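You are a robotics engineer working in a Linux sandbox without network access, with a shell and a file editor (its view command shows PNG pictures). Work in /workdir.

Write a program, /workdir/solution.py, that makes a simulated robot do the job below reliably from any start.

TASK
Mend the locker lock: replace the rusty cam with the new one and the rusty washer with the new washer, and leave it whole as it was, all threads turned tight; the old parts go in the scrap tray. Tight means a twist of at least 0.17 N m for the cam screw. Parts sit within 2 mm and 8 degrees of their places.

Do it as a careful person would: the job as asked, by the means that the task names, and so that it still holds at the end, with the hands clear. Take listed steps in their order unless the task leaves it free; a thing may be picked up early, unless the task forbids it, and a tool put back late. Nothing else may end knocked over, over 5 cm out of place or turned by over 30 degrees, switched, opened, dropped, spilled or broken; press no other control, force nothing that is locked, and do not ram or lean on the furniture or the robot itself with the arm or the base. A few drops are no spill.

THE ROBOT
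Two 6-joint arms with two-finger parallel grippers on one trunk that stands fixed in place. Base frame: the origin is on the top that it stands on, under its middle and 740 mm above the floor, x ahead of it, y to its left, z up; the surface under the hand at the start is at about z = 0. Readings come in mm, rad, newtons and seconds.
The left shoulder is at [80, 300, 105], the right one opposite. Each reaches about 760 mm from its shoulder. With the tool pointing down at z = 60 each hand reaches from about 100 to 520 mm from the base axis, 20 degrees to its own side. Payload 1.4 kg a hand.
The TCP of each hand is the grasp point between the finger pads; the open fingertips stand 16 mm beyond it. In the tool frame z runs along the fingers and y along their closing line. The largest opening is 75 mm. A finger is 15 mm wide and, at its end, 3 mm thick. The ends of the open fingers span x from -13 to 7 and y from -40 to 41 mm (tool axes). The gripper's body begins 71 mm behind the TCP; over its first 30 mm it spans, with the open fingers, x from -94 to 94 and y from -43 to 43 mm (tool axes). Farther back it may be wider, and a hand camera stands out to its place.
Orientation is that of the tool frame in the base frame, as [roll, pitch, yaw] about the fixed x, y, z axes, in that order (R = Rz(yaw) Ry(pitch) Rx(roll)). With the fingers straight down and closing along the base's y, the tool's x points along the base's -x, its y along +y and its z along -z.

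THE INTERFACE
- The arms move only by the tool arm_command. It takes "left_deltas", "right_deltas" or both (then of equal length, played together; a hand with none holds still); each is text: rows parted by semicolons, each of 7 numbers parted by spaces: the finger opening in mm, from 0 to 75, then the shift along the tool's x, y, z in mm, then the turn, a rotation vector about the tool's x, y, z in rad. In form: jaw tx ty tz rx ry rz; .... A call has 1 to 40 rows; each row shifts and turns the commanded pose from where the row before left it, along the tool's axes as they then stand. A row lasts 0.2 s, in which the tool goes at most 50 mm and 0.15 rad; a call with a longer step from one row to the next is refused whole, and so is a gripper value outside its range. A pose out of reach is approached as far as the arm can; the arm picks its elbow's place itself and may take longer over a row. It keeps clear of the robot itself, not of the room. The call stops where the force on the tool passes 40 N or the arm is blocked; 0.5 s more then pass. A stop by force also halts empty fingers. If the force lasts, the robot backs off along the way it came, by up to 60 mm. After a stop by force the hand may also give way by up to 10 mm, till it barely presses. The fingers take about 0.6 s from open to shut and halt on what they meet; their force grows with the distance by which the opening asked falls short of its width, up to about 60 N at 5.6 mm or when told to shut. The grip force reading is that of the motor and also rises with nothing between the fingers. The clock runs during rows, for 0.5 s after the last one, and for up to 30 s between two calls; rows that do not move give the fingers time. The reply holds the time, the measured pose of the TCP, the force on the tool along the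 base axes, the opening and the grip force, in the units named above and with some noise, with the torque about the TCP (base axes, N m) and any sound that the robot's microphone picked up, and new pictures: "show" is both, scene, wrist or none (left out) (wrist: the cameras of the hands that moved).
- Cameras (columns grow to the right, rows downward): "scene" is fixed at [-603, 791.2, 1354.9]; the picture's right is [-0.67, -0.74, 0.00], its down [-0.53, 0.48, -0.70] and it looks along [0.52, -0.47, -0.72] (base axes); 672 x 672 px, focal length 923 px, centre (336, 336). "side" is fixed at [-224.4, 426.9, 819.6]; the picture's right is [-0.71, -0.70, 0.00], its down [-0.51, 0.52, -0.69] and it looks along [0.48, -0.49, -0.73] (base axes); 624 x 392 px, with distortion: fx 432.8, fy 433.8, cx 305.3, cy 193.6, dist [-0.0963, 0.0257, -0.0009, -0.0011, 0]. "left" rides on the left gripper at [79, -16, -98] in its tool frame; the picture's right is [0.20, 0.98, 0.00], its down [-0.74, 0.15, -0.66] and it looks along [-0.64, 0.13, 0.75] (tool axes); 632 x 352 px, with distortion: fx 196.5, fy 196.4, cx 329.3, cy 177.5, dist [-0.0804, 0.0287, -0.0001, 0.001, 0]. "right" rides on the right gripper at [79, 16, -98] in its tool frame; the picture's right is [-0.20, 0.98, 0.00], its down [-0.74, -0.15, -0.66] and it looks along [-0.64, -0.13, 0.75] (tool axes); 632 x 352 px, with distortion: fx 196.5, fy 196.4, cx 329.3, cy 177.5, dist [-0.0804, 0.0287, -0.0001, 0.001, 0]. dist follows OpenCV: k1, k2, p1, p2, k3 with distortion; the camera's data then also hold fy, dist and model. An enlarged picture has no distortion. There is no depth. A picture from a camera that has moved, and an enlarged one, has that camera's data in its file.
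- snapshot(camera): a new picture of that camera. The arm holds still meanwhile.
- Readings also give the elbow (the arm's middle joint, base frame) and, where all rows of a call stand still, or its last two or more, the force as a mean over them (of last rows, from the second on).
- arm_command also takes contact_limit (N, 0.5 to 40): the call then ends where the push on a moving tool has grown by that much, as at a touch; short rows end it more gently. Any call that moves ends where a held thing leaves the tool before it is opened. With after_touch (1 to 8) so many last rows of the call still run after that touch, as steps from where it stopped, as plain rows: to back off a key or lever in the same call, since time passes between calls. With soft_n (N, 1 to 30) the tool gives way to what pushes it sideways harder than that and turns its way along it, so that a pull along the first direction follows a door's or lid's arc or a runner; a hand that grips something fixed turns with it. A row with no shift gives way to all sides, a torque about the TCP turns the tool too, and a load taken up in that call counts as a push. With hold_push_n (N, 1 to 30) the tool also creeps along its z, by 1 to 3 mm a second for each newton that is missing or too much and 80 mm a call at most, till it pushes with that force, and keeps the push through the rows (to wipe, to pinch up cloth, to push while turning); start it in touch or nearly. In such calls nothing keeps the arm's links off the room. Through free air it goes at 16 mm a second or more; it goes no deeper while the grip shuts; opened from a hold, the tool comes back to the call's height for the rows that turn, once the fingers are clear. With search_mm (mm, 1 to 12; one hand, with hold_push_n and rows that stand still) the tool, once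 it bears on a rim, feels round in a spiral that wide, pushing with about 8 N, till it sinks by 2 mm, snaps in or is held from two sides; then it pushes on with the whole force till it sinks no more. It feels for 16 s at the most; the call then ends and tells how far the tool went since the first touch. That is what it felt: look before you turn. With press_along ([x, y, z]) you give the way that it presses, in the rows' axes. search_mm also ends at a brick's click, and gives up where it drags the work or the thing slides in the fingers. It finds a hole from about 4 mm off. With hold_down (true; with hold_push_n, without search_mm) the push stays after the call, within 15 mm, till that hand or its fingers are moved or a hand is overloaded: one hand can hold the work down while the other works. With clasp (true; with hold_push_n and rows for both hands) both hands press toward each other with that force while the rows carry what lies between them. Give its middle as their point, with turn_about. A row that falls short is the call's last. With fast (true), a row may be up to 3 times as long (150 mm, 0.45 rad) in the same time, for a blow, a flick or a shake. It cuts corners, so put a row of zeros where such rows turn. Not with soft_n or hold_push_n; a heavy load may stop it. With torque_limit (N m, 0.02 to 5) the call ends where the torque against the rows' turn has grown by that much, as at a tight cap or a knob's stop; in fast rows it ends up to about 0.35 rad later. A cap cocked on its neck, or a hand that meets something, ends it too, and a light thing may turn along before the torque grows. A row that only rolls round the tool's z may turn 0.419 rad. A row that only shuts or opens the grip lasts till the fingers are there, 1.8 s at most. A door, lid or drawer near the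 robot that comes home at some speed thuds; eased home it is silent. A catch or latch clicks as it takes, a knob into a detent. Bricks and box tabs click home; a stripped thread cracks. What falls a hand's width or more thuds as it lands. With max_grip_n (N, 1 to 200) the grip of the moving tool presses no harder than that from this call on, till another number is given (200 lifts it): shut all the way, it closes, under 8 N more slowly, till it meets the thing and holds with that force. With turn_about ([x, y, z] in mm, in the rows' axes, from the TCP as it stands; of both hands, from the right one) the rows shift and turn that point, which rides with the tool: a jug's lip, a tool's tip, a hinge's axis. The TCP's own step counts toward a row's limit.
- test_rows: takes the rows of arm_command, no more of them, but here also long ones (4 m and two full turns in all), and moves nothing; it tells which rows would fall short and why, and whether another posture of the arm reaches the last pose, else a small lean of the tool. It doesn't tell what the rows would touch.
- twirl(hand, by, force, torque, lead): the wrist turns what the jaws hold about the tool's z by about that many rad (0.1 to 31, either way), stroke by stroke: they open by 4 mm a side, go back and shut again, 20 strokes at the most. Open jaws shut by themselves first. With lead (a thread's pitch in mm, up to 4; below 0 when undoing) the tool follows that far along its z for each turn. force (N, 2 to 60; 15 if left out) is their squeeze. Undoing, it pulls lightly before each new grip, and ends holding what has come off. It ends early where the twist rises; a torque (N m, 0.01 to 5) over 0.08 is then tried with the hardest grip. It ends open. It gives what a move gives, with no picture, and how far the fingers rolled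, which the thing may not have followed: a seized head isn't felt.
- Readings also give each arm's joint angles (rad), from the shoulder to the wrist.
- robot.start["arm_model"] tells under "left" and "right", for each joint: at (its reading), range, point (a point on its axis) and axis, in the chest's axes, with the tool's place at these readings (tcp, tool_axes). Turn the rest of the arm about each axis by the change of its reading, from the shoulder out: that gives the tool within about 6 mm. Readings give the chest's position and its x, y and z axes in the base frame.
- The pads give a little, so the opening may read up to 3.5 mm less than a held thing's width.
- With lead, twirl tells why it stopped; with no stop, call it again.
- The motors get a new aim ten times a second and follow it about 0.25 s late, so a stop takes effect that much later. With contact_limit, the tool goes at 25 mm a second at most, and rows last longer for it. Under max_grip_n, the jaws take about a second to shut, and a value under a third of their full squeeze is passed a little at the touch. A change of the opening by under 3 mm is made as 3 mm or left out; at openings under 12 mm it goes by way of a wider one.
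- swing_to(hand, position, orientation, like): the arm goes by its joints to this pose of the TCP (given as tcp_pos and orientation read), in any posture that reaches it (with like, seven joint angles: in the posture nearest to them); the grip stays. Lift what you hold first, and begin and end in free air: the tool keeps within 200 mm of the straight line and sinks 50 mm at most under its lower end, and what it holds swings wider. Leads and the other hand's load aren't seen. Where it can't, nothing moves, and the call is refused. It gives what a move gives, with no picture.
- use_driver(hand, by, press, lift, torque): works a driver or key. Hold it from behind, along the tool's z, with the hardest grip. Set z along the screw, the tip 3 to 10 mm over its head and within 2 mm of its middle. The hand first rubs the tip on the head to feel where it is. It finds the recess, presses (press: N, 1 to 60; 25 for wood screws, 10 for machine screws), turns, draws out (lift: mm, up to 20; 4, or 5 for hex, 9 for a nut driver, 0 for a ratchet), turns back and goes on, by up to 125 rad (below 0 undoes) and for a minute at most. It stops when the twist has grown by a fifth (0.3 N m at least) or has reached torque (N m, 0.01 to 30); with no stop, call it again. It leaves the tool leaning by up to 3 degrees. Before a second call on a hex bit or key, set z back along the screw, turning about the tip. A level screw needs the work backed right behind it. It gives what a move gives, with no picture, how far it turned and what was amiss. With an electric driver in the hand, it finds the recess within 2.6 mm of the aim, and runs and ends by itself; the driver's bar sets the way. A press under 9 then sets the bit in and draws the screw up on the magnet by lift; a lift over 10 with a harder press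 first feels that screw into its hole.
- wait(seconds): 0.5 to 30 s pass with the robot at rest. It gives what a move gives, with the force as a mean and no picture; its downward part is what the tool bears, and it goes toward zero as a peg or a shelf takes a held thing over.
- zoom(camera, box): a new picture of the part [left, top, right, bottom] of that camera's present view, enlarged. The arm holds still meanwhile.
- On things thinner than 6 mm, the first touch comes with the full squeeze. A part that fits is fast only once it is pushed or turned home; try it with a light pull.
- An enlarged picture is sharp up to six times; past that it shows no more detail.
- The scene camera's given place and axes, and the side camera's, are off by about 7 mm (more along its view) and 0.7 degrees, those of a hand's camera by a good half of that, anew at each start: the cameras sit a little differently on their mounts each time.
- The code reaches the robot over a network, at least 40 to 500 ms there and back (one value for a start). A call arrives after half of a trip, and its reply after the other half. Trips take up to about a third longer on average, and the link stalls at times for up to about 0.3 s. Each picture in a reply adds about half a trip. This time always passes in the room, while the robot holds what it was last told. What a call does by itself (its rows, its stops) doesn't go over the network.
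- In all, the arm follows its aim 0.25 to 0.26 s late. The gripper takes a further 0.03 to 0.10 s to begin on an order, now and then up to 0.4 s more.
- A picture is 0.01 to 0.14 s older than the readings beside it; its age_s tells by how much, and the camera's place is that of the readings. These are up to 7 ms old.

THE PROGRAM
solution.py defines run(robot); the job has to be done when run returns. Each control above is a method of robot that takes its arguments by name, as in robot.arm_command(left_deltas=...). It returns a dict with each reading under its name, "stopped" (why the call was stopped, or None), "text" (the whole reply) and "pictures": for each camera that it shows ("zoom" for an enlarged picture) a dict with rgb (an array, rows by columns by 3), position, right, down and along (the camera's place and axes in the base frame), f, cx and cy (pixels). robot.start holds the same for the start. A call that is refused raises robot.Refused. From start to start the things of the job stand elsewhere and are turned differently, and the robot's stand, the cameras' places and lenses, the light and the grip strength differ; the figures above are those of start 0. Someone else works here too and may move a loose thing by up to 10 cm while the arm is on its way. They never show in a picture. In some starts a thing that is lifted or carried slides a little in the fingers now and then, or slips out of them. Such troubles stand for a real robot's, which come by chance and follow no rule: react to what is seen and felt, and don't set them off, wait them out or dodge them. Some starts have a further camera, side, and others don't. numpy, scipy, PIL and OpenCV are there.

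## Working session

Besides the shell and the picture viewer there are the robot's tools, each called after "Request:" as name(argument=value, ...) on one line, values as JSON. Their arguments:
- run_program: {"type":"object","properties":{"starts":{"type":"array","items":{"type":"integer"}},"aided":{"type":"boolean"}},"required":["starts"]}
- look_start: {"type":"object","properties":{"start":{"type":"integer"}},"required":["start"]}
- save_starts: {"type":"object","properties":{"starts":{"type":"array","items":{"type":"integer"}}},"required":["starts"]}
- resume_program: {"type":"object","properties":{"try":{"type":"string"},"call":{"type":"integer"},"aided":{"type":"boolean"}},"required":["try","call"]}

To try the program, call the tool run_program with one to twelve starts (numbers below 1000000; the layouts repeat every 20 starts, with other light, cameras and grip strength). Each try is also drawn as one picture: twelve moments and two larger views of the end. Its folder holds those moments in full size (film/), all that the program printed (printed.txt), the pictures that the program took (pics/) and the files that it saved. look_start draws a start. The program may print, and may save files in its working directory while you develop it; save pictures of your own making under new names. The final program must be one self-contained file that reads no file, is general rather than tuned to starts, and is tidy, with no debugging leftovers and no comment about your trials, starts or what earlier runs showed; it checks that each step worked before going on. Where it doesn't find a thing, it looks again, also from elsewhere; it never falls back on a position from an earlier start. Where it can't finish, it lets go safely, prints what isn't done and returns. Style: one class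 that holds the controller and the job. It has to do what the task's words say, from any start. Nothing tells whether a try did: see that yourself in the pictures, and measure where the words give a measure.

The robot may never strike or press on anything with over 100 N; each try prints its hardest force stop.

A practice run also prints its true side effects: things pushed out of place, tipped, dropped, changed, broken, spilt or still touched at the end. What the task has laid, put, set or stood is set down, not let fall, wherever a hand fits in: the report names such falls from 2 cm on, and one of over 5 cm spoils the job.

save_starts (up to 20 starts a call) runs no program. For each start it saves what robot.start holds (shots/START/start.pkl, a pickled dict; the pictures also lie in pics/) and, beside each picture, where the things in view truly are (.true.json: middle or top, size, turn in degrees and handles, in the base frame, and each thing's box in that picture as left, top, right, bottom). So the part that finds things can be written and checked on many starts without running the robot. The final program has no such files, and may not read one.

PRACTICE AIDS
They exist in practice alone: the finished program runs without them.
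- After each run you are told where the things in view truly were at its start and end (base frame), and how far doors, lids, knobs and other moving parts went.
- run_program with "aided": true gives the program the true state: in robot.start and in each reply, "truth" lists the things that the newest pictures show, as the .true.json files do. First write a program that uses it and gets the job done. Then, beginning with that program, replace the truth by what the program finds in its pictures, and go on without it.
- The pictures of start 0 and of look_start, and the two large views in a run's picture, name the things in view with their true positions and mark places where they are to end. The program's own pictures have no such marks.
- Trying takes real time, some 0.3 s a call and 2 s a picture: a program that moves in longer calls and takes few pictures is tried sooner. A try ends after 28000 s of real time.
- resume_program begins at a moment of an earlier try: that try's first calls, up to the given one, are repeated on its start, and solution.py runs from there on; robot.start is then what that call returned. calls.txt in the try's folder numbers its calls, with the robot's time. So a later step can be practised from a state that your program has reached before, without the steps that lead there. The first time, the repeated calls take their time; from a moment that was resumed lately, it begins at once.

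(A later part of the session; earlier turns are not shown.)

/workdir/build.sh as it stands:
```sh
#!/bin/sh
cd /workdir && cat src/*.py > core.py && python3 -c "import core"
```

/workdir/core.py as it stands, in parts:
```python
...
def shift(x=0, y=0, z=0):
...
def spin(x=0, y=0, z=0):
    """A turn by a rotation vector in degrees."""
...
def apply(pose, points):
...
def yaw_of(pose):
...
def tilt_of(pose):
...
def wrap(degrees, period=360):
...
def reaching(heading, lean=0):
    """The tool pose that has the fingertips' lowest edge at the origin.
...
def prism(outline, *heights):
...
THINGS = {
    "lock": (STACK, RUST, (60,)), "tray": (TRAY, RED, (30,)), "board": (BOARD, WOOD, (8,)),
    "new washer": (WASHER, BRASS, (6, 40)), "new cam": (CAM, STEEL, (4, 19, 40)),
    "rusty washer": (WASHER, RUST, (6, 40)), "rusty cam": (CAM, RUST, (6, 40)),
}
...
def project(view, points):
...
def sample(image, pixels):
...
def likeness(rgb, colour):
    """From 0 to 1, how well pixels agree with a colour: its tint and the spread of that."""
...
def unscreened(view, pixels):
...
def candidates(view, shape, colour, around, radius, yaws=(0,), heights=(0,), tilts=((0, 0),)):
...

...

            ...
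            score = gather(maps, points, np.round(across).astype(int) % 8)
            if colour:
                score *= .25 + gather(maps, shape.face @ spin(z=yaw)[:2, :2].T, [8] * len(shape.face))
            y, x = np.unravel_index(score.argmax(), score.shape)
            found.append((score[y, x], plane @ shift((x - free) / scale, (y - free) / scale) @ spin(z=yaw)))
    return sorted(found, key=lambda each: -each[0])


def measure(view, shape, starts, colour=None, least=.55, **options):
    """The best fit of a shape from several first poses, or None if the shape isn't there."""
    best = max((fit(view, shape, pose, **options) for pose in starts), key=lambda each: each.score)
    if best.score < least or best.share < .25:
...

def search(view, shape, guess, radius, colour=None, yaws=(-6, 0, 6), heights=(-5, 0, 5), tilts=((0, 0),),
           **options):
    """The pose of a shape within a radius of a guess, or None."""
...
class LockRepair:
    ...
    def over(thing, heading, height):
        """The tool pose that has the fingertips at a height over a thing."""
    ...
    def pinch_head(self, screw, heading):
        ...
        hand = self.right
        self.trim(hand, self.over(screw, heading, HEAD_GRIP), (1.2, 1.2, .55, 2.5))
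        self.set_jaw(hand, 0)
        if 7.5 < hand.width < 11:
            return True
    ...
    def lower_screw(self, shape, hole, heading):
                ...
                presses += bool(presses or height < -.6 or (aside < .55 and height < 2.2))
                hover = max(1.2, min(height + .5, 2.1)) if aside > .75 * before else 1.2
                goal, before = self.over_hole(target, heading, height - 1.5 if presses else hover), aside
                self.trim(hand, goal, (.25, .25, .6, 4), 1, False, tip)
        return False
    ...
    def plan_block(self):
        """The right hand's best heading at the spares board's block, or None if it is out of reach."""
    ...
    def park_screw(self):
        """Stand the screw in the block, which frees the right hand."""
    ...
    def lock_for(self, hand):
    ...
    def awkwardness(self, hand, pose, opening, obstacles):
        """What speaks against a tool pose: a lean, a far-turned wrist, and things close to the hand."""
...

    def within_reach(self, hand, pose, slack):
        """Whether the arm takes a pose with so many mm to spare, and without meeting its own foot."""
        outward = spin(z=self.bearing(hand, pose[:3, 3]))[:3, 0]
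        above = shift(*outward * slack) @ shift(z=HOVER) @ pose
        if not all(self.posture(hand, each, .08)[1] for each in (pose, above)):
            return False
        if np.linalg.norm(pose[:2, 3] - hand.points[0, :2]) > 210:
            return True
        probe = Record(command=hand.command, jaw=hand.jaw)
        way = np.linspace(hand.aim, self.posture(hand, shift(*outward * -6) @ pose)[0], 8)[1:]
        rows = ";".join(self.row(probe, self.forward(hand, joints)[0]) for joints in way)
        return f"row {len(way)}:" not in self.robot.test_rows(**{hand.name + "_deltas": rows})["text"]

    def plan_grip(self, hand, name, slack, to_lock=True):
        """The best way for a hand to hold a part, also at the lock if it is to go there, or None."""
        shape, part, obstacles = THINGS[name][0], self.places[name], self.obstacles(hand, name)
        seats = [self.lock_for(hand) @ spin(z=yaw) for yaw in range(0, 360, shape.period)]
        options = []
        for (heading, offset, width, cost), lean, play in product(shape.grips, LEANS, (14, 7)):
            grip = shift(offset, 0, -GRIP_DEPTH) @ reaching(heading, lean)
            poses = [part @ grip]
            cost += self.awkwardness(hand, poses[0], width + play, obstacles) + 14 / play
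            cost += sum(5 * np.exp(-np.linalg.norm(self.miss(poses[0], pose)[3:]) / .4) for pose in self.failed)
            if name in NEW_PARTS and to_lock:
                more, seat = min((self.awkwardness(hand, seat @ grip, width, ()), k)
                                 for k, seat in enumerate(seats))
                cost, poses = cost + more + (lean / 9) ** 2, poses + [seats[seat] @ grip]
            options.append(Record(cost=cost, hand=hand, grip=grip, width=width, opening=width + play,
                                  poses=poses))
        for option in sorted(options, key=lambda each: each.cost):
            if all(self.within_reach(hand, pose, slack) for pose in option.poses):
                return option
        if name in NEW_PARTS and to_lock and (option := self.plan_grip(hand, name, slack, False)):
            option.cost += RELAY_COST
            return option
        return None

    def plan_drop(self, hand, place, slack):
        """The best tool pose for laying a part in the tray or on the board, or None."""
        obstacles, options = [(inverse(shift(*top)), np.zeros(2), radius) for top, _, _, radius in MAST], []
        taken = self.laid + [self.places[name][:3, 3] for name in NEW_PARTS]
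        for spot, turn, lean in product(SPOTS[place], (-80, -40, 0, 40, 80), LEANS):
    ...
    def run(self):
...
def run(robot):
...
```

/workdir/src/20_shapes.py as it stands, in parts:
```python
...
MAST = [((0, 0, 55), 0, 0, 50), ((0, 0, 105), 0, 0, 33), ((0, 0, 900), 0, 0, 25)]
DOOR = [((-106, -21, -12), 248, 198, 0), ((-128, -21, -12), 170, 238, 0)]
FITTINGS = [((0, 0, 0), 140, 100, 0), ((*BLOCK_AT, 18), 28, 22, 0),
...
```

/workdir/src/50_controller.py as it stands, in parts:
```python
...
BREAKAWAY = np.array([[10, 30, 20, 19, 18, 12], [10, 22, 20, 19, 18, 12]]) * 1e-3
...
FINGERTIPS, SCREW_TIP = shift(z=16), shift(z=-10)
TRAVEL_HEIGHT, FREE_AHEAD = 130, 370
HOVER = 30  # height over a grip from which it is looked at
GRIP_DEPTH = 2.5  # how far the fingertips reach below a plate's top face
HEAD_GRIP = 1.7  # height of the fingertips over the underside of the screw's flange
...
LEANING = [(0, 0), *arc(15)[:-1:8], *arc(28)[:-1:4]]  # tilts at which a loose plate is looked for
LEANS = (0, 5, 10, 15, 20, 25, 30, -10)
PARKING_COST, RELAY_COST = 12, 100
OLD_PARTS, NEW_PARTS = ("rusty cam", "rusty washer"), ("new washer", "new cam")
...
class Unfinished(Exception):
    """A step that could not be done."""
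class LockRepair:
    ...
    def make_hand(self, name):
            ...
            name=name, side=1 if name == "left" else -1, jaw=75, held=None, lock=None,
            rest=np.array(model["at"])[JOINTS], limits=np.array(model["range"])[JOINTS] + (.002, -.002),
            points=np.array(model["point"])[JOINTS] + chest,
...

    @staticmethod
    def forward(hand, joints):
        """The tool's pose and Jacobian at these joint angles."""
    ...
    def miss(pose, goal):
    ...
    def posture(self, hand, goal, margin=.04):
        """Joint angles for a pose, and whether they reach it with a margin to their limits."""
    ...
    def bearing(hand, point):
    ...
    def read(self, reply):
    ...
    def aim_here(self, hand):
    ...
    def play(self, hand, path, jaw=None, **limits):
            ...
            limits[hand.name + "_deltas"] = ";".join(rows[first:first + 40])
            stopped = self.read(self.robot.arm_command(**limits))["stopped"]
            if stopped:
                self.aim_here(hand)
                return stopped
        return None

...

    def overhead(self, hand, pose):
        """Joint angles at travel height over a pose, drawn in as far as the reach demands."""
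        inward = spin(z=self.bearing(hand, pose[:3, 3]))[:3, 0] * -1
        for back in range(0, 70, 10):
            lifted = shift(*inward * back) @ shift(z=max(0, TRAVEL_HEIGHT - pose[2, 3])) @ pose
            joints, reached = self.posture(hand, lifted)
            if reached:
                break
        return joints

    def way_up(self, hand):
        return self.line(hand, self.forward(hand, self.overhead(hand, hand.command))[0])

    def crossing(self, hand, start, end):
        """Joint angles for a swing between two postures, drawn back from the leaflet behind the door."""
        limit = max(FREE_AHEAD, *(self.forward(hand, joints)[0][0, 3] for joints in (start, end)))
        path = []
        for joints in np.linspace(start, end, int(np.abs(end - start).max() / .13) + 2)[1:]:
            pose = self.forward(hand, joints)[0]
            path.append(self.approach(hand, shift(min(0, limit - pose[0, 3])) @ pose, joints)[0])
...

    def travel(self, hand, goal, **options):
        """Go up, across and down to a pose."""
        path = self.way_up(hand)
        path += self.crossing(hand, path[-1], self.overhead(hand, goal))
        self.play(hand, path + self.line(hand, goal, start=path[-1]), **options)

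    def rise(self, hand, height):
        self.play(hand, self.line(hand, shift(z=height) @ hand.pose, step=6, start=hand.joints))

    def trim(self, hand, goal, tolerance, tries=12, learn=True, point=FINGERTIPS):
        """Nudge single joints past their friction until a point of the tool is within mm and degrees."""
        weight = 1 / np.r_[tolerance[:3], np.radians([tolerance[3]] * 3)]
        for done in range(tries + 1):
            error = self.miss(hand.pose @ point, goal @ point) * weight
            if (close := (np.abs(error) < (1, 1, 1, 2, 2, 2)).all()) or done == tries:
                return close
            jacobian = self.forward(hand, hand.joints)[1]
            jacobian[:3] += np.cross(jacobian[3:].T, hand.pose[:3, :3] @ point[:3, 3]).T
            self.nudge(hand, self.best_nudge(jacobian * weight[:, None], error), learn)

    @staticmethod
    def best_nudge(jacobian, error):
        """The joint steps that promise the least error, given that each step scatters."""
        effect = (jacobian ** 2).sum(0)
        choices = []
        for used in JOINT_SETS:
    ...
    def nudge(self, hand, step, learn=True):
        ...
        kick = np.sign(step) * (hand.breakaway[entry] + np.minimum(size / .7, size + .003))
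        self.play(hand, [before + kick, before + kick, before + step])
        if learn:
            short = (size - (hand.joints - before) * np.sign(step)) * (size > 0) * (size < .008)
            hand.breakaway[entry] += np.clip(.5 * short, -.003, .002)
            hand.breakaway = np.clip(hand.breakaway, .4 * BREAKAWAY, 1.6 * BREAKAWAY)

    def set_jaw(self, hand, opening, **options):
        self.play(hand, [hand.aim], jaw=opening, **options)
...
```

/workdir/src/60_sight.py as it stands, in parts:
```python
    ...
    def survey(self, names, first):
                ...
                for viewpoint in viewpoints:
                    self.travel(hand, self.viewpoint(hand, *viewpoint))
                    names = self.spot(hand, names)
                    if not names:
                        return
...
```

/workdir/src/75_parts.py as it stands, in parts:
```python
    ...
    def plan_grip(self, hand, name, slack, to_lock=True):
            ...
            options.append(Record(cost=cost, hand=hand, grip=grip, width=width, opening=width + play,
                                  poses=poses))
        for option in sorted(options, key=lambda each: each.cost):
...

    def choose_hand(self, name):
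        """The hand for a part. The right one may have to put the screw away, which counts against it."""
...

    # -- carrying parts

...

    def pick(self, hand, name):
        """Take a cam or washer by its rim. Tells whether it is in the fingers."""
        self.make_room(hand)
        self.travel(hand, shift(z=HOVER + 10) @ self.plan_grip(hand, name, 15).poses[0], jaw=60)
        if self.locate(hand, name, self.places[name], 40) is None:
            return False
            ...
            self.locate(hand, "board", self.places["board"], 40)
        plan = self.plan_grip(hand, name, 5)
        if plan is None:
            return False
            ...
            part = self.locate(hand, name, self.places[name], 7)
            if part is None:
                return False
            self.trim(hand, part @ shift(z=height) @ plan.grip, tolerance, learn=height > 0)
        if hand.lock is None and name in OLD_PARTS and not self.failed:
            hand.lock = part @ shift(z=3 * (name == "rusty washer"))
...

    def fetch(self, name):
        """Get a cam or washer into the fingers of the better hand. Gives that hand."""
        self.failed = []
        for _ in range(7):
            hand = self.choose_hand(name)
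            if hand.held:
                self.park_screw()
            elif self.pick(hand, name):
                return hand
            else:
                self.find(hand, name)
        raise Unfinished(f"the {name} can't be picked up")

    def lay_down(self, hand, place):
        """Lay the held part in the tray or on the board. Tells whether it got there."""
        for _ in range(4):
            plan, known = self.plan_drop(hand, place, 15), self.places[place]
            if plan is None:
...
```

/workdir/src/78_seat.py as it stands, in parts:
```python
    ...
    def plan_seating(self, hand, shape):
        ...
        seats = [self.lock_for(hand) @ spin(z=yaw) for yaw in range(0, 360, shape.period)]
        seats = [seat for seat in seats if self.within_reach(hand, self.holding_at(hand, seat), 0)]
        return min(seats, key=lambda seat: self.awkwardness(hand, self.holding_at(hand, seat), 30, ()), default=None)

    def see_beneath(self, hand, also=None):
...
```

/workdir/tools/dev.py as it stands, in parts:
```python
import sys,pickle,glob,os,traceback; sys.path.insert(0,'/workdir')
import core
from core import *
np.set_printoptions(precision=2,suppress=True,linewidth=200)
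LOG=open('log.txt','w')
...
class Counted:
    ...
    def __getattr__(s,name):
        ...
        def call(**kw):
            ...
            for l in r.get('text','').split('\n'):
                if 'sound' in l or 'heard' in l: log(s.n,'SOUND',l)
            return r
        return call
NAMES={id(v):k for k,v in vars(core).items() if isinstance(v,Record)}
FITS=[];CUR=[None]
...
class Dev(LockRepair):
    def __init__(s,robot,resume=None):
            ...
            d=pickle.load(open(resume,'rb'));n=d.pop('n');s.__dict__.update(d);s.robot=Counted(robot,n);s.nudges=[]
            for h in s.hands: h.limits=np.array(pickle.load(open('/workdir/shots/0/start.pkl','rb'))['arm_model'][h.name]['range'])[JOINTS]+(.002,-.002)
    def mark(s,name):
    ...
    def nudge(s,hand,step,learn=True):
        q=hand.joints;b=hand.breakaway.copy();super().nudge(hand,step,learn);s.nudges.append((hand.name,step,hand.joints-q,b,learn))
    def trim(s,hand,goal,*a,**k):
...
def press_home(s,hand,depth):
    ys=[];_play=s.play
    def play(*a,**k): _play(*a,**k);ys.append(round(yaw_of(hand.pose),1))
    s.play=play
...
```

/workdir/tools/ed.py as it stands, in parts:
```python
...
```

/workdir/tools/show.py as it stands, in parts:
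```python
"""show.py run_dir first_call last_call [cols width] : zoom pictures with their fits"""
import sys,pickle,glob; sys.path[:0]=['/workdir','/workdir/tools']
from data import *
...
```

View /workdir/pics/a.png

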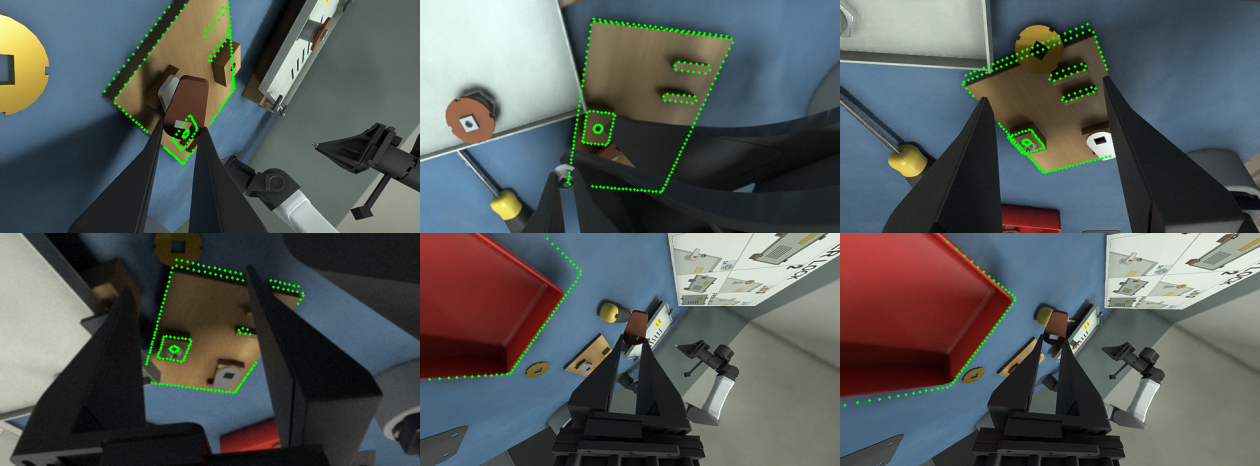

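```bash
cd /workdir; cat > /tmp/e1.py <<'E'
import sys; sys.path.insert(0,'/workdir/tools')
from ed import edit
edit('src/30_vision.py',
(("    if colour:\n        pixels = project(view, apply(best.pose","def search("),
'''    if colour:
        pixels = project(view, apply(best.pose, prism(shape.face, 0)))
        rgb = sample(view.image, pixels)[unscreened(view, pixels)]
        glare = np.clip((rgb[:, 1] - 170) / 50, 0, 1) * (shape.size < 50)
        if len(rgb) == 0 or np.maximum(likeness(rgb, colour), glare).mean() < .35:
            return None
    return best.pose


'''))
edit('src/50_controller.py',
("LEANS = (0, 5, 10, 15, 20, 25, 30, -10)","LEANS = (0, 5, 10, 15, 20, 25, 30, 37, 44, -10)"),
("+ (.002, -.002),","+ (.015, -.015),"),
('''            stopped = self.read(self.robot.arm_command(**limits))["stopped"]
            if stopped:
                self.aim_here(hand)
                return stopped
''','''            reply = self.read(self.robot.arm_command(**limits))
            if reply["stopped"] or "out of reach" in reply["text"]:
                self.aim_here(hand)
                return reply["stopped"] or "out of reach"
'''),
(("    def overhead(","    def way_up("),
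'''    def overhead(self, hand, pose):
        """Joint angles at travel height over a pose, off the robot's feet and within the arm's reach."""
        pose = shift(z=max(0, TRAVEL_HEIGHT - pose[2, 3])) @ pose
        for away in self.from_feet(hand, pose):
            pose = shift(*away * (FOOT_ROOM / np.linalg.norm(away) - 1)) @ pose
        inward = spin(z=self.bearing(hand, pose[:3, 3]))[:3, 0] * -1
        for back in range(0, 70, 10):
            joints, reached = self.posture(hand, shift(*inward * back) @ pose)
            if reached:
                break
        return joints

    @staticmethod
    def from_feet(hand, pose):
        """The ways to a pose from the arm's own foot and from the mast, where these are close."""
        ways = [pose[:2, 3] - foot for foot in (hand.points[0, :2], 0)]
        return [way for way in ways if np.linalg.norm(way) < FOOT_ROOM]

'''),
(("    def travel(","    def rise("),
'''    def travel(self, hand, goal, **options):
        """Go up, across and down to a pose."""
        for _ in range(2):
            path = self.way_up(hand)
            path += self.crossing(hand, path[-1], self.overhead(hand, goal))
            path += self.line(hand, goal, start=path[-1])
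            if np.linalg.norm((self.forward(hand, path[-1])[0] - goal)[:3, 3]) > 40:
                break
            if not self.play(hand, path, **options) or np.linalg.norm((hand.pose - goal)[:3, 3]) < 15:
                return
        raise Unfinished(f"the {hand.name} hand's way is blocked")

'''),
(("    def trim(","    @staticmethod\n    def best_nudge"),
'''    def trim(self, hand, goal, tolerance, tries=12, learn=True, point=FINGERTIPS):
        """Nudge single joints past their friction until a point of the tool is within mm and degrees.

        Tells whether it has come near.
        """
        weight = 1 / np.r_[tolerance[:3], np.radians([tolerance[3]] * 3)]
        while True:
            error = self.miss(hand.pose @ point, goal @ point)
            if tries <= 0 or (np.abs(error * weight) < (1, 1, 1, 2, 2, 2)).all():
                return np.linalg.norm(error[:3]) < 3.5
            jacobian = self.forward(hand, hand.joints)[1]
            jacobian[:3] += np.cross(jacobian[3:].T, hand.pose[:3, :3] @ point[:3, 3]).T
            stopped = self.nudge(hand, self.best_nudge(jacobian * weight[:, None], error * weight), learn)
            tries -= 3 if stopped else 1

'''),
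('''        self.play(hand, [before + kick, before + kick, before + step])
        if learn:
''','''        stopped = self.play(hand, [before + kick, before + kick, before + step])
        if learn and not stopped:
'''),
('''            hand.breakaway = np.clip(hand.breakaway, .4 * BREAKAWAY, 1.6 * BREAKAWAY)
''','''            hand.breakaway = np.clip(hand.breakaway, .4 * BREAKAWAY, 1.6 * BREAKAWAY)
        return stopped
'''),
("TRAVEL_HEIGHT, FREE_AHEAD = 130, 370","TRAVEL_HEIGHT, FREE_AHEAD, FOOT_ROOM = 130, 370, 200"),
)
edit('src/70_screw.py',
('''        self.trim(hand, self.over(screw, heading, HEAD_GRIP), (1.2, 1.2, .55, 2.5))
        self.set_jaw(hand, 0)
''','''        if not self.trim(hand, self.over(screw, heading, HEAD_GRIP), (1.2, 1.2, .55, 2.5)):
            return False
        self.set_jaw(hand, 0)
'''),
('''                hover = max(1.2, min(height + .5, 2.1)) if aside > .75 * before else 1.2
''','''                hover = np.clip(height + .5, 1.2, 2.1) if aside > max(.55, .75 * before) else 1.2
'''),
("self.trim(hand, goal, (.25, .25, .6, 4), 1, False, tip)","self.trim(hand, goal, (.25, .25, .6, 4), 1, height > 2, tip)"),
)
edit('src/75_parts.py',
(("    def within_reach(","    def plan_grip("),
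'''    def within_reach(self, hand, pose, slack):
        """Whether the arm takes a pose with so many mm to spare, and without meeting the robot's feet."""
        outward = spin(z=self.bearing(hand, pose[:3, 3]))[:3, 0]
        above = shift(*outward * slack) @ shift(z=HOVER) @ pose
        if not all(self.posture(hand, each, .08)[1] for each in (pose, above)):
            return False
        for away in self.from_feet(hand, pose):
            closer = shift(*away / np.linalg.norm(away) * -slack / 4) @ pose
            way = [*np.linspace(hand.aim, self.overhead(hand, pose), 6)[1:],
                   *(self.posture(hand, shift(z=z) @ closer)[0] for z in (HOVER + 10, 0))]
            probe = Record(command=hand.command, jaw=hand.jaw)
            rows = ";".join(self.row(probe, self.forward(hand, joints)[0]) for joints in way)
            if "fall short" in self.robot.test_rows(**{hand.name + "_deltas": rows})["text"]:
                return False
        return True

'''),
(("    def plan_grip(","    def plan_drop("),
'''    def plan_grip(self, hand, name, slack, to_lock=True):
        """The best way for a hand to hold a part, also at the lock if it is to go there, or None."""
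        shape, part, obstacles = THINGS[name][0], self.places[name], self.obstacles(hand, name)
        seats = [self.lock_for(hand) @ spin(z=yaw) for yaw in range(0, 360, shape.period)]
        to_lock, options = to_lock and name in NEW_PARTS, []
        for (heading, offset, width, cost), lean in product(shape.grips, LEANS):
            grip = shift(offset, 0, -GRIP_DEPTH) @ reaching(heading, lean)
            poses = [part @ grip]
            more, play = min((self.awkwardness(hand, poses[0], width + play, obstacles) + 14 / play, play)
                             for play in (14, 7))
            cost += more + sum(5 * np.exp(-np.linalg.norm(self.miss(poses[0], pose)[3:]) / .4)
                               for pose in self.failed)
            if to_lock:
                more, seat = min((self.awkwardness(hand, seat @ grip, width, ()), k)
                                 for k, seat in enumerate(seats))
                cost, poses = cost + more + (lean / 9) ** 2, poses + [seats[seat] @ grip]
            if cost < HOPELESS and not (to_lock and lean > SEATING_LEAN):
                options.append(Record(cost=cost, hand=hand, grip=grip, width=width, opening=width + play,
                                      poses=poses, to_lock=to_lock))
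        for option in sorted(options, key=lambda each: each.cost):
            if all(self.within_reach(hand, pose, slack) for pose in option.poses[::-1]):
                return option
        if to_lock and (option := self.plan_grip(hand, name, slack, False)):
            option.cost += RELAY_COST
            return option
        return None

'''),
)
edit('src/50_controller.py',
("PARKING_COST, RELAY_COST = 12, 100","SEATING_LEAN = 30\nPARKING_COST, HOPELESS, RELAY_COST = 12, 80, 100"))
E
python3 /tmp/e1.py; ./build.sh; cat > /tmp/plan.py <<'E'
import sys,json,pickle,time; sys.path[:0]=['/workdir','/workdir/tools']
from core import *
from multiprocessing import Pool
def one(s):
    L={}
    for c in ('scene','side','left','right'):
        try:
            for t in json.load(open(f'/workdir/shots/{s}/pics/000_{c}.true.json'))['things']: L[t['name']]=t
        except FileNotFoundError: pass
    n=[0]
    def tr(**k): n[0]+=1;return {'text':'ok'}
    J=LockRepair(Record(start=pickle.load(open(f'/workdir/shots/{s}/start.pkl','rb')),test_rows=tr))
    P=lambda n,dy,z:shift(*L[n]['centre'][:2],z)@spin(z=L[n]['yaw']+dy)
    lock=shift(*(L['cam screw']['centre'][:2] if 'cam screw' in L else (300,-90)),60)@spin(z=90)
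    J.places={'lock':lock,'rusty cam':lock,'rusty washer':lock@shift(z=-3),'tray':P('red scrap tray',0,30),'board':P('spares board',180,8),'new cam':P('new cam',180,19)@shift(-10.5),'new washer':P('new washer',0,L['new washer']['centre'][2]+1.5)}
    if s==7: J.places['new washer']=shift(*J.places['new washer'][:3,3])@spin(y=-17)
    o=f'{s:2d}';t=time.process_time()
    for nm in ('rusty cam','rusty washer','new washer','new cam'):
        o+=' |'
        for h in J.hands:
            p=J.plan_grip(h,nm,15)
            o+=' '+h.name[0]+(' --------- ' if p is None else f"{p.cost:3.0f} h{wrap(yaw_of(p.grip)+180)%360:3.0f} l{tilt_of(p.grip):2.0f}{'n' if p.opening-p.width<9 else ' '}")
    o+=' drop'
    for h in J.hands:
        p=J.plan_drop(h,'tray',15);o+=' -' if p is None else f' {p.cost:.0f}/{tilt_of(p.pose):.0f}'
    return o+f' {time.process_time()-t:.0f}s n{n[0]} w{np.round(L["new washer"]["centre"][:2])}'
if __name__=='__main__':
    for o in Pool(4).map(one,range(20)): print(o)
E
nproc; OMP_NUM_THREADS=1 python3 /tmp/plan.py
```

```text
2
 0 | l  6 h180 l15  r  3 h  0 l 0  | l  7 h180 l15  r  4 h  0 l 0  | l 10 h  0 l15  r  5 h180 l10  | l 16 h180 l15  r  8 h  0 l 0  drop 0/0 11/30 7s n3 w[183. 151.]
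 1 | l  6 h180 l15  r  3 h  0 l 0  | l  7 h180 l15  r  4 h  0 l 0  | l 13 h255 l15  r  3 h 60 l 0  | l 16 h180 l15  r  9 h  0 l 5  drop 0/0 24/44 7s n0 w[225. -40.]
 2 | l 20 h180 l37  r  4 h  0 l 0  | l 16 h195 l30  r  5 h270 l 0  | l 35 h135 l30  r  2 h270 l 0  | l108 h180 l 5  r  9 h  0 l 0  drop 0/0 2/10 7s n2 w[187.  15.]
 3 | l  4 h180 l10  r  3 h  0 l 0  | l  5 h180 l10  r  4 h  0 l 0  | l  7 h 60 l10  r  3 h180 l 0  | l 12 h270 l 5  r 23 h  0 l20  drop 0/0 - 6s n0 w[187. 101.]
 4 | l 20 h180 l37  r  4 h  0 l 0  | l 16 h195 l30  r  5 h270 l 0  | l 37 h315 l30  r  3 h180 l 0  | l108 h180 l 0  r  9 h  0 l 0  drop 0/0 0/5 6s n1 w[191. -63.]
 5 | l 20 h180 l37  r  4 h  0 l 0  | l 16 h195 l30  r  4 h270 l 0  | l 50 h285 l30n r 15 h 90 l 0  | l108 h180 l 0  r 10 h  0 l 0  drop 0/0 1/5 6s n2 w[218.   0.]
 6 | l 20 h180 l37  r  4 h  0 l 0  | l 16 h195 l30  r  4 h270 l 0  | l 61 h105 l30  r 22 h240 l10  | l109 h180 l 0  r 10 h  0 l 0  drop 0/0 1/10 6s n3 w[ 198. -160.]
 7 | l  6 h180 l15  r  3 h  0 l 0  | l  7 h180 l15  r  4 h  0 l 0  | l119 h180 l37  r119 h180 l37  | l 17 h180 l15  r  9 h  0 l 0  drop 0/0 24/44 8s n4 w[ 89. -18.]
 8 | l  8 h180 l20  r  3 h  0 l 0  | l  9 h180 l20  r  4 h  0 l 0  | l 19 h285 l20  r  2 h 90 l 0  | l 24 h180 l20  r  9 h  0 l 0  drop 0/0 12/30 6s n2 w[238. -83.]
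 9 | l  6 h180 l15  r  3 h  0 l 0  | l  7 h180 l15  r  4 h  0 l 0  | l 11 h  0 l15  r  3 h180 l 0  | l 16 h180 l15  r 12 h  0 l10  drop 0/0 18/37 6s n2 w[193.  -1.]
10 | l  4 h180 l10  r  3 h  0 l 0  | l  5 h180 l10  r  4 h  0 l 0  | l  6 h180 l10  r  3 h 45 l 0  | l 12 h180 l10  r  9 h  0 l 5  drop 0/0 - 7s n2 w[173.  76.]
11 | l  6 h180 l15  r  3 h  0 l 0  | l  7 h180 l15  r  4 h  0 l 0  | l 25 h210 l15  r 15 h  0 l 0  | l 16 h180 l15  r  8 h  0 l 0  drop 0/0 24/44 6s n4 w[183.  39.]
12 | l  6 h180 l15  r  3 h  0 l 0  | l  7 h180 l15  r  4 h  0 l 0  | l 12 h 60 l15  r  3 h210 l 0  | l 16 h180 l15  r 12 h  0 l10  drop 0/0 12/30 6s n2 w[191. -40.]
13 | l 20 h180 l37  r  4 h  0 l 0  | l 16 h195 l30  r  5 h270 l 0  | l 54 h210 l30n r 25 h 15 l10n | l109 h180 l 5  r  9 h  0 l 0  drop 0/0 0/0 6s n3 w[ 170. -255.]
14 | l  6 h180 l15  r  3 h  0 l 0  | l  7 h180 l15  r  4 h  0 l 0  | l 16 h180 l15  r 10 h  0 l 0  | l 17 h180 l15  r  9 h  0 l 0  drop 0/0 24/44 6s n4 w[170. -74.]
15 | l 20 h180 l37  r  4 h  0 l 0  | l 16 h195 l30  r  4 h270 l 0  | l 39 h105 l30  r  4 h240 l 0  | l108 h180 l 0  r  9 h  0 l 0  drop 0/0 1/5 7s n1 w[ 230. -123.]
16 | l 20 h180 l37  r  4 h  0 l 0  | l 16 h195 l30  r  4 h270 l 0  | l 54 h120 l30n r 10 h 60 l 0n | l108 h180 l 0  r  9 h  0 l 0  drop 0/0 1/10 6s n4 w[129.  21.]
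17 | l  4 h180 l10  r  3 h  0 l 0  | l  5 h180 l10  r  4 h  0 l 0  | l 18 h135 l10  r 22 h150 l15  | l 12 h270 l 5  r 16 h  0 l15  drop 0/0 - 7s n0 w[289. 125.]
18 | l 11 h180 l25  r  3 h  0 l 0  | l 10 h195 l20  r  4 h  0 l 0  | l 30 h210 l20  r 16 h 45 l 0  | l 31 h180 l25  r  8 h  0 l 0  drop 0/0 17/37 7s n4 w[174. -43.]
19 | l  6 h180 l15  r  3 h  0 l 0  | l  7 h180 l15  r  4 h  0 l 0  | l 25 h255 l15n r  8 h225 l 0  | l 16 h180 l15  r  8 h  0 l 0  drop 0/0 17/37 6s n2 w[194. -96.]
```

```bash
cd /workdir; cat > /tmp/e2.py <<'E'
import sys; sys.path.insert(0,'/workdir/tools')
from ed import edit
edit('src/50_controller.py',
("LEANS = (0, 5, 10, 15, 20, 25, 30, 37, 44, -10)","LEANS, STEEP_LEANS = (0, 5, 10, 15, 20, 25, 30, -10), (37, 44)"),
("SEATING_LEAN = 30\n",""))
edit('src/20_shapes.py',
("DOOR = [((-106, -21, -12), 248, 198, 0), ((-128, -21, -12), 170, 238, 0)]",
 "DOOR = [((-106, -21, -24), 248, 198, 0), ((0, 0, -6), 0, 0, 9),\n"
 "        *[((x, -21, -12), 3, 198, 0) for x in (-228.5, 16.5)],\n"
 "        *[((-106, y, -12), 248, 3, 0) for y in (-118.5, 76.5)],\n"
 "        *[((-128, y, -12), 170, 26, 0) for y in (-127, 85)]]"))
edit('src/75_parts.py',
("        for (heading, offset, width, cost), lean in product(shape.grips, LEANS):\n",
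 "        leans = LEANS if to_lock or part[2, 3] > 50 else LEANS + STEEP_LEANS\n"
 "        for (heading, offset, width, cost), lean in product(shape.grips, leans):\n"),
("            if cost < HOPELESS and not (to_lock and lean > SEATING_LEAN):\n","            if cost < HOPELESS:\n"),
("poses=poses, to_lock=to_lock))","poses=poses))"),
(("    def choose_hand(","    # -- carrying parts"),
'''    def choose_grip(self, name):
        """The best grip of either hand. The right one may have to put the screw away, which counts."""
        for slack in (15, 4):
            plans = [self.plan_grip(hand, name, slack) for hand in self.hands]
            plans = [plan for plan in plans if plan and not (plan.hand.held and self.plan_block() is None)]
            for plan in plans:
                plan.cost += PARKING_COST * bool(plan.hand.held)
                if name in NEW_PARTS:
                    plan.cost += PARKING_COST * (plan.hand.lock is None)
                else:
                    drop = self.plan_drop(plan.hand, "tray", slack)
                    plan.cost += RELAY_COST if drop is None else drop.cost
            if plans:
                return min(plans, key=lambda plan: plan.cost)
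        raise Unfinished(f"the {name} is out of reach")

'''),
('''    def pick(self, hand, name):
        """Take a cam or washer by its rim. Tells whether it is in the fingers."""
        self.make_room(hand)
        self.travel(hand, shift(z=HOVER + 10) @ self.plan_grip(hand, name, 15).poses[0], jaw=60)
''','''    def pick(self, plan, name):
        """Take a cam or washer by its rim. Tells whether it is in the fingers."""
        hand = plan.hand
        self.make_room(hand)
        self.travel(hand, shift(z=HOVER + 10) @ plan.poses[0], jaw=60)
'''),
("        plan = self.plan_grip(hand, name, 5)\n        if plan is None:","        plan = self.plan_grip(hand, name, 8) or self.plan_grip(hand, name, 0)\n        if plan is None:"),
('''            if part is None:
                return False
            self.trim(hand, part @ shift(z=height) @ plan.grip, tolerance, learn=height > 0)
''','''            if part is None or not self.trim(hand, part @ shift(z=height) @ plan.grip, tolerance, 12, height > 0):
                self.failed.append(plan.poses[0])
                return False
'''),
(("    def fetch(","    def lay_down("),
'''    def fetch(self, name):
        """Get a cam or washer into the fingers of the better hand. Gives that hand."""
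        self.failed = []
        for _ in range(7):
            plan = self.choose_grip(name)
            if plan.hand.held:
                self.park_screw()
                continue
            try:
                if self.pick(plan, name):
                    return plan.hand
            except Unfinished:
                self.failed.append(plan.poses[0])
            self.find(plan.hand, name)
        raise Unfinished(f"the {name} can't be picked up")

'''))
edit('src/78_seat.py',
('''        seats = [seat for seat in seats if self.within_reach(hand, self.holding_at(hand, seat), 0)]
        return min(seats, key=lambda seat: self.awkwardness(hand, self.holding_at(hand, seat), 30, ()), default=None)
''','''        for seat in sorted(seats, key=lambda each: self.awkwardness(hand, self.holding_at(hand, each), 30, ())):
            pose = self.holding_at(hand, seat)
            if tilt_of(pose) < max(LEANS) + 5 and self.within_reach(hand, pose, 0):
                return seat
        return None
'''))
edit('src/60_sight.py',
('''                    self.travel(hand, self.viewpoint(hand, *viewpoint))
                    names = self.spot(hand, names)
''','''                    with suppress(Unfinished):
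                        self.travel(hand, self.viewpoint(hand, *viewpoint))
                    names = self.spot(hand, names)
'''))
edit('tools/dev.py',
("q=hand.joints;b=hand.breakaway.copy();super().nudge(hand,step,learn);s.nudges.append((hand.name,step,hand.joints-q,b,learn))",
 "q=hand.joints;b=hand.breakaway.copy();r=super().nudge(hand,step,learn);s.nudges.append((hand.name,step,hand.joints-q,b,learn));return r"),
("+(.002,-.002)","+(.015,-.015)"),
("                if 'sound' in l or 'heard' in l: log(s.n,'SOUND',l)","                if 'sound' in l or 'heard' in l or 'out of reach' in l: log(s.n,'SOUND',l[:170])"),
("    def play(*a,**k): _play(*a,**k);ys.append(round(yaw_of(hand.pose),1))","    def play(*a,**k): r=_play(*a,**k);ys.append(round(yaw_of(hand.pose),1));return r"))
E
python3 /tmp/e2.py; ./build.sh; OMP_NUM_THREADS=1 python3 /tmp/plan.py
```

```text
 0 | l  7 h180 l15  r  5 h  0 l 0  | l  7 h180 l15  r  5 h  0 l 0  | l 10 h  0 l15  r  5 h180 l10  | l 16 h180 l15  r  8 h  0 l 0  drop 0/0 11/30 8s n3 w[183. 151.]
 1 | l  7 h180 l15  r  5 h  0 l 0  | l  7 h180 l15  r  5 h  0 l 0  | l 17 h255 l15  r  4 h 60 l 0  | l 16 h180 l15  r  9 h  0 l 5  drop 0/0 - 6s n0 w[225. -40.]
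 2 | l ---------  r  6 h  0 l 0  | l 17 h195 l30  r  6 h  0 l 0  | l 35 h135 l30  r  2 h270 l 0  | l109 h180 l 5  r  9 h  0 l 0  drop 0/0 2/10 8s n2 w[187.  15.]
 3 | l  6 h180 l10  r  5 h  0 l 0  | l  5 h180 l10  r  5 h  0 l 0  | l  7 h 60 l10  r  3 h180 l 0  | l 12 h270 l 5  r 23 h  0 l20  drop 0/0 - 6s n0 w[187. 101.]
 4 | l ---------  r  5 h  0 l 0  | l 17 h195 l30  r  5 h  0 l 0  | l 37 h315 l30  r  3 h180 l 0  | l108 h180 l 0  r  9 h  0 l 0  drop 0/0 0/5 8s n1 w[191. -63.]
 5 | l ---------  r  5 h  0 l 0  | l 17 h195 l30  r  5 h  0 l 0  | l 50 h285 l30n r 15 h 90 l 0  | l108 h180 l 0  r 10 h  0 l 0  drop 0/0 1/5 6s n2 w[218.   0.]
 6 | l ---------  r  5 h  0 l 0  | l 17 h195 l30  r  5 h  0 l 0  | l 63 h105 l30  r 24 h240 l10  | l109 h180 l 0  r 10 h  0 l 0  drop 0/0 1/10 8s n3 w[ 198. -160.]
 7 | l  7 h180 l15  r  5 h  0 l 0  | l  7 h180 l15  r  5 h  0 l 0  | l121 h180 l37  r121 h180 l37  | l 17 h180 l15  r  9 h  0 l 0  drop 0/0 - 7s n4 w[ 89. -18.]
 8 | l  9 h180 l20  r  5 h  0 l 0  | l  9 h180 l20  r  5 h  0 l 0  | l 21 h285 l20  r  3 h 90 l 0  | l 24 h180 l20  r 10 h  0 l 0  drop 0/0 12/30 7s n2 w[238. -83.]
 9 | l  7 h180 l15  r  5 h  0 l 0  | l  7 h180 l15  r  5 h  0 l 0  | l 12 h  0 l15  r  3 h180 l 0  | l 16 h180 l15  r 12 h  0 l10  drop 0/0 - 6s n2 w[193.  -1.]
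10 | l  6 h180 l10  r  5 h  0 l 0  | l  6 h180 l10  r  5 h  0 l 0  | l  7 h180 l10  r  3 h 45 l 0  | l 12 h180 l10  r 10 h  0 l 5  drop 0/0 - 7s n2 w[173.  76.]
11 | l  7 h180 l15  r  5 h  0 l 0  | l  7 h180 l15  r  5 h  0 l 0  | l 25 h210 l15  r 15 h  0 l 0  | l 16 h180 l15  r  8 h  0 l 0  drop 0/0 - 7s n4 w[183.  39.]
12 | l  7 h180 l15  r  5 h  0 l 0  | l  7 h180 l15  r  5 h  0 l 0  | l 13 h 75 l15  r  4 h225 l 0  | l 16 h180 l15  r 12 h  0 l10  drop 0/0 12/30 6s n2 w[191. -40.]
13 | l ---------  r  5 h  0 l 0  | l 17 h195 l30  r  5 h  0 l 0  | l 56 h210 l30n r 26 h 15 l10n | l109 h180 l 5  r 10 h  0 l 0  drop 0/0 0/0 6s n3 w[ 170. -255.]
14 | l  7 h180 l15  r  5 h  0 l 0  | l  7 h180 l15  r  5 h  0 l 0  | l 17 h180 l15  r 12 h  0 l 0  | l 17 h180 l15  r  9 h  0 l 0  drop 0/0 - 6s n4 w[170. -74.]
15 | l ---------  r  5 h  0 l 0  | l 17 h195 l30  r  5 h  0 l 0  | l 40 h135 l30n r  4 h240 l 0  | l108 h180 l 0  r  9 h  0 l 0  drop 0/0 1/5 6s n1 w[ 230. -123.]
16 | l ---------  r  5 h  0 l 0  | l 17 h195 l30  r  5 h  0 l 0  | l 54 h120 l30n r 10 h 60 l 0n | l108 h180 l 0  r  9 h  0 l 0  drop 0/0 1/10 5s n4 w[129.  21.]
17 | l  6 h180 l10  r  5 h  0 l 0  | l  5 h180 l10  r  5 h  0 l 0  | l 18 h135 l10  r 22 h135 l15  | l 12 h270 l 5  r 16 h  0 l15  drop 0/0 - 5s n0 w[289. 125.]
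18 | l 12 h180 l25  r  5 h  0 l 0  | l 11 h195 l20  r  5 h  0 l 0  | l 30 h210 l20  r 16 h 45 l 0  | l 31 h180 l25  r  8 h  0 l 0  drop 0/0 - 6s n4 w[174. -43.]
19 | l  7 h180 l15  r  5 h  0 l 0  | l  7 h180 l15  r  5 h  0 l 0  | l 31 h255 l15n r 11 h225 l 0  | l 16 h180 l15  r  9 h  0 l 0  drop 0/0 - 5s n2 w[194. -96.]
```

```bash
cd /workdir; cat > mk.py <<'E'
"""mk.py [body] : solution.py = snapshot of core.py + dev logging"""
import sys,subprocess
subprocess.run('./build.sh',check=True)
dev=open('/workdir/tools/dev.py').read()
dev=dev.replace("; sys.path.insert(0,'/workdir')\nimport core\nfrom core import *\n","\nclass _G:\n    def __getattr__(s,k): return globals()[k]\n    def __setattr__(s,k,v): globals()[k]=v\ncore=_G()\n").replace('vars(core)','dict(globals())')
body=sys.argv[1] if len(sys.argv)>1 else "def run(robot): go(robot,lambda J:J.run())"
open('/workdir/solution.py','w').write(open('/workdir/core.py').read()+'\n\n'+dev+'\n'+body+'\n')
E
python3 mk.py; grep -n "^def measure\|^_measure\|^def search\|^_search\|^def twist\|^def plan_grip\|^def fit\|^def log\|^def go" solution.py; cd /tmp && python3 -c "
import sys;sys.path.insert(0,'/workdir');import solution;print(solution.measure,solution._measure,solution.NAMES.values())"
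```

```text
301:def fit(view, shape, pose, slack=(8, 8, 8, 6, 6, 8), reach=1.8):
389:def measure(view, shape, starts, colour=None, least=.55, **options):
403:def search(view, shape, guess, radius, colour=None, yaws=(-6, 0, 6), heights=(-5, 0, 5), tilts=((0, 0),),
1488:def log(*a): print(*a,file=LOG,flush=True)
1504:_measure=core.measure
1505:def measure(view,shape,starts,colour=None,least=.55,**o):
1550:def twist(s,turn,*a,**k):
1564:_search=core.search
1565:def search(view,shape,guess,*a,**k):
1581:def plan_grip(s,hand,name,*a):
1587:def go(robot,body,resume=None):
<function measure at 0x7f02c0143b00> <function measure at 0x7f02c04cff60> dict_values(['WASHER', 'CAM', 'STACK', 'SCREW', 'BORE', 'SPINDLE', 'BARE_LOCK', 'LOCK_WITH_WASHER', 'OPEN_LOCK', 'LOOSE_SCREW', 'BLOCK', 'TRAY', 'BOARD'])
```

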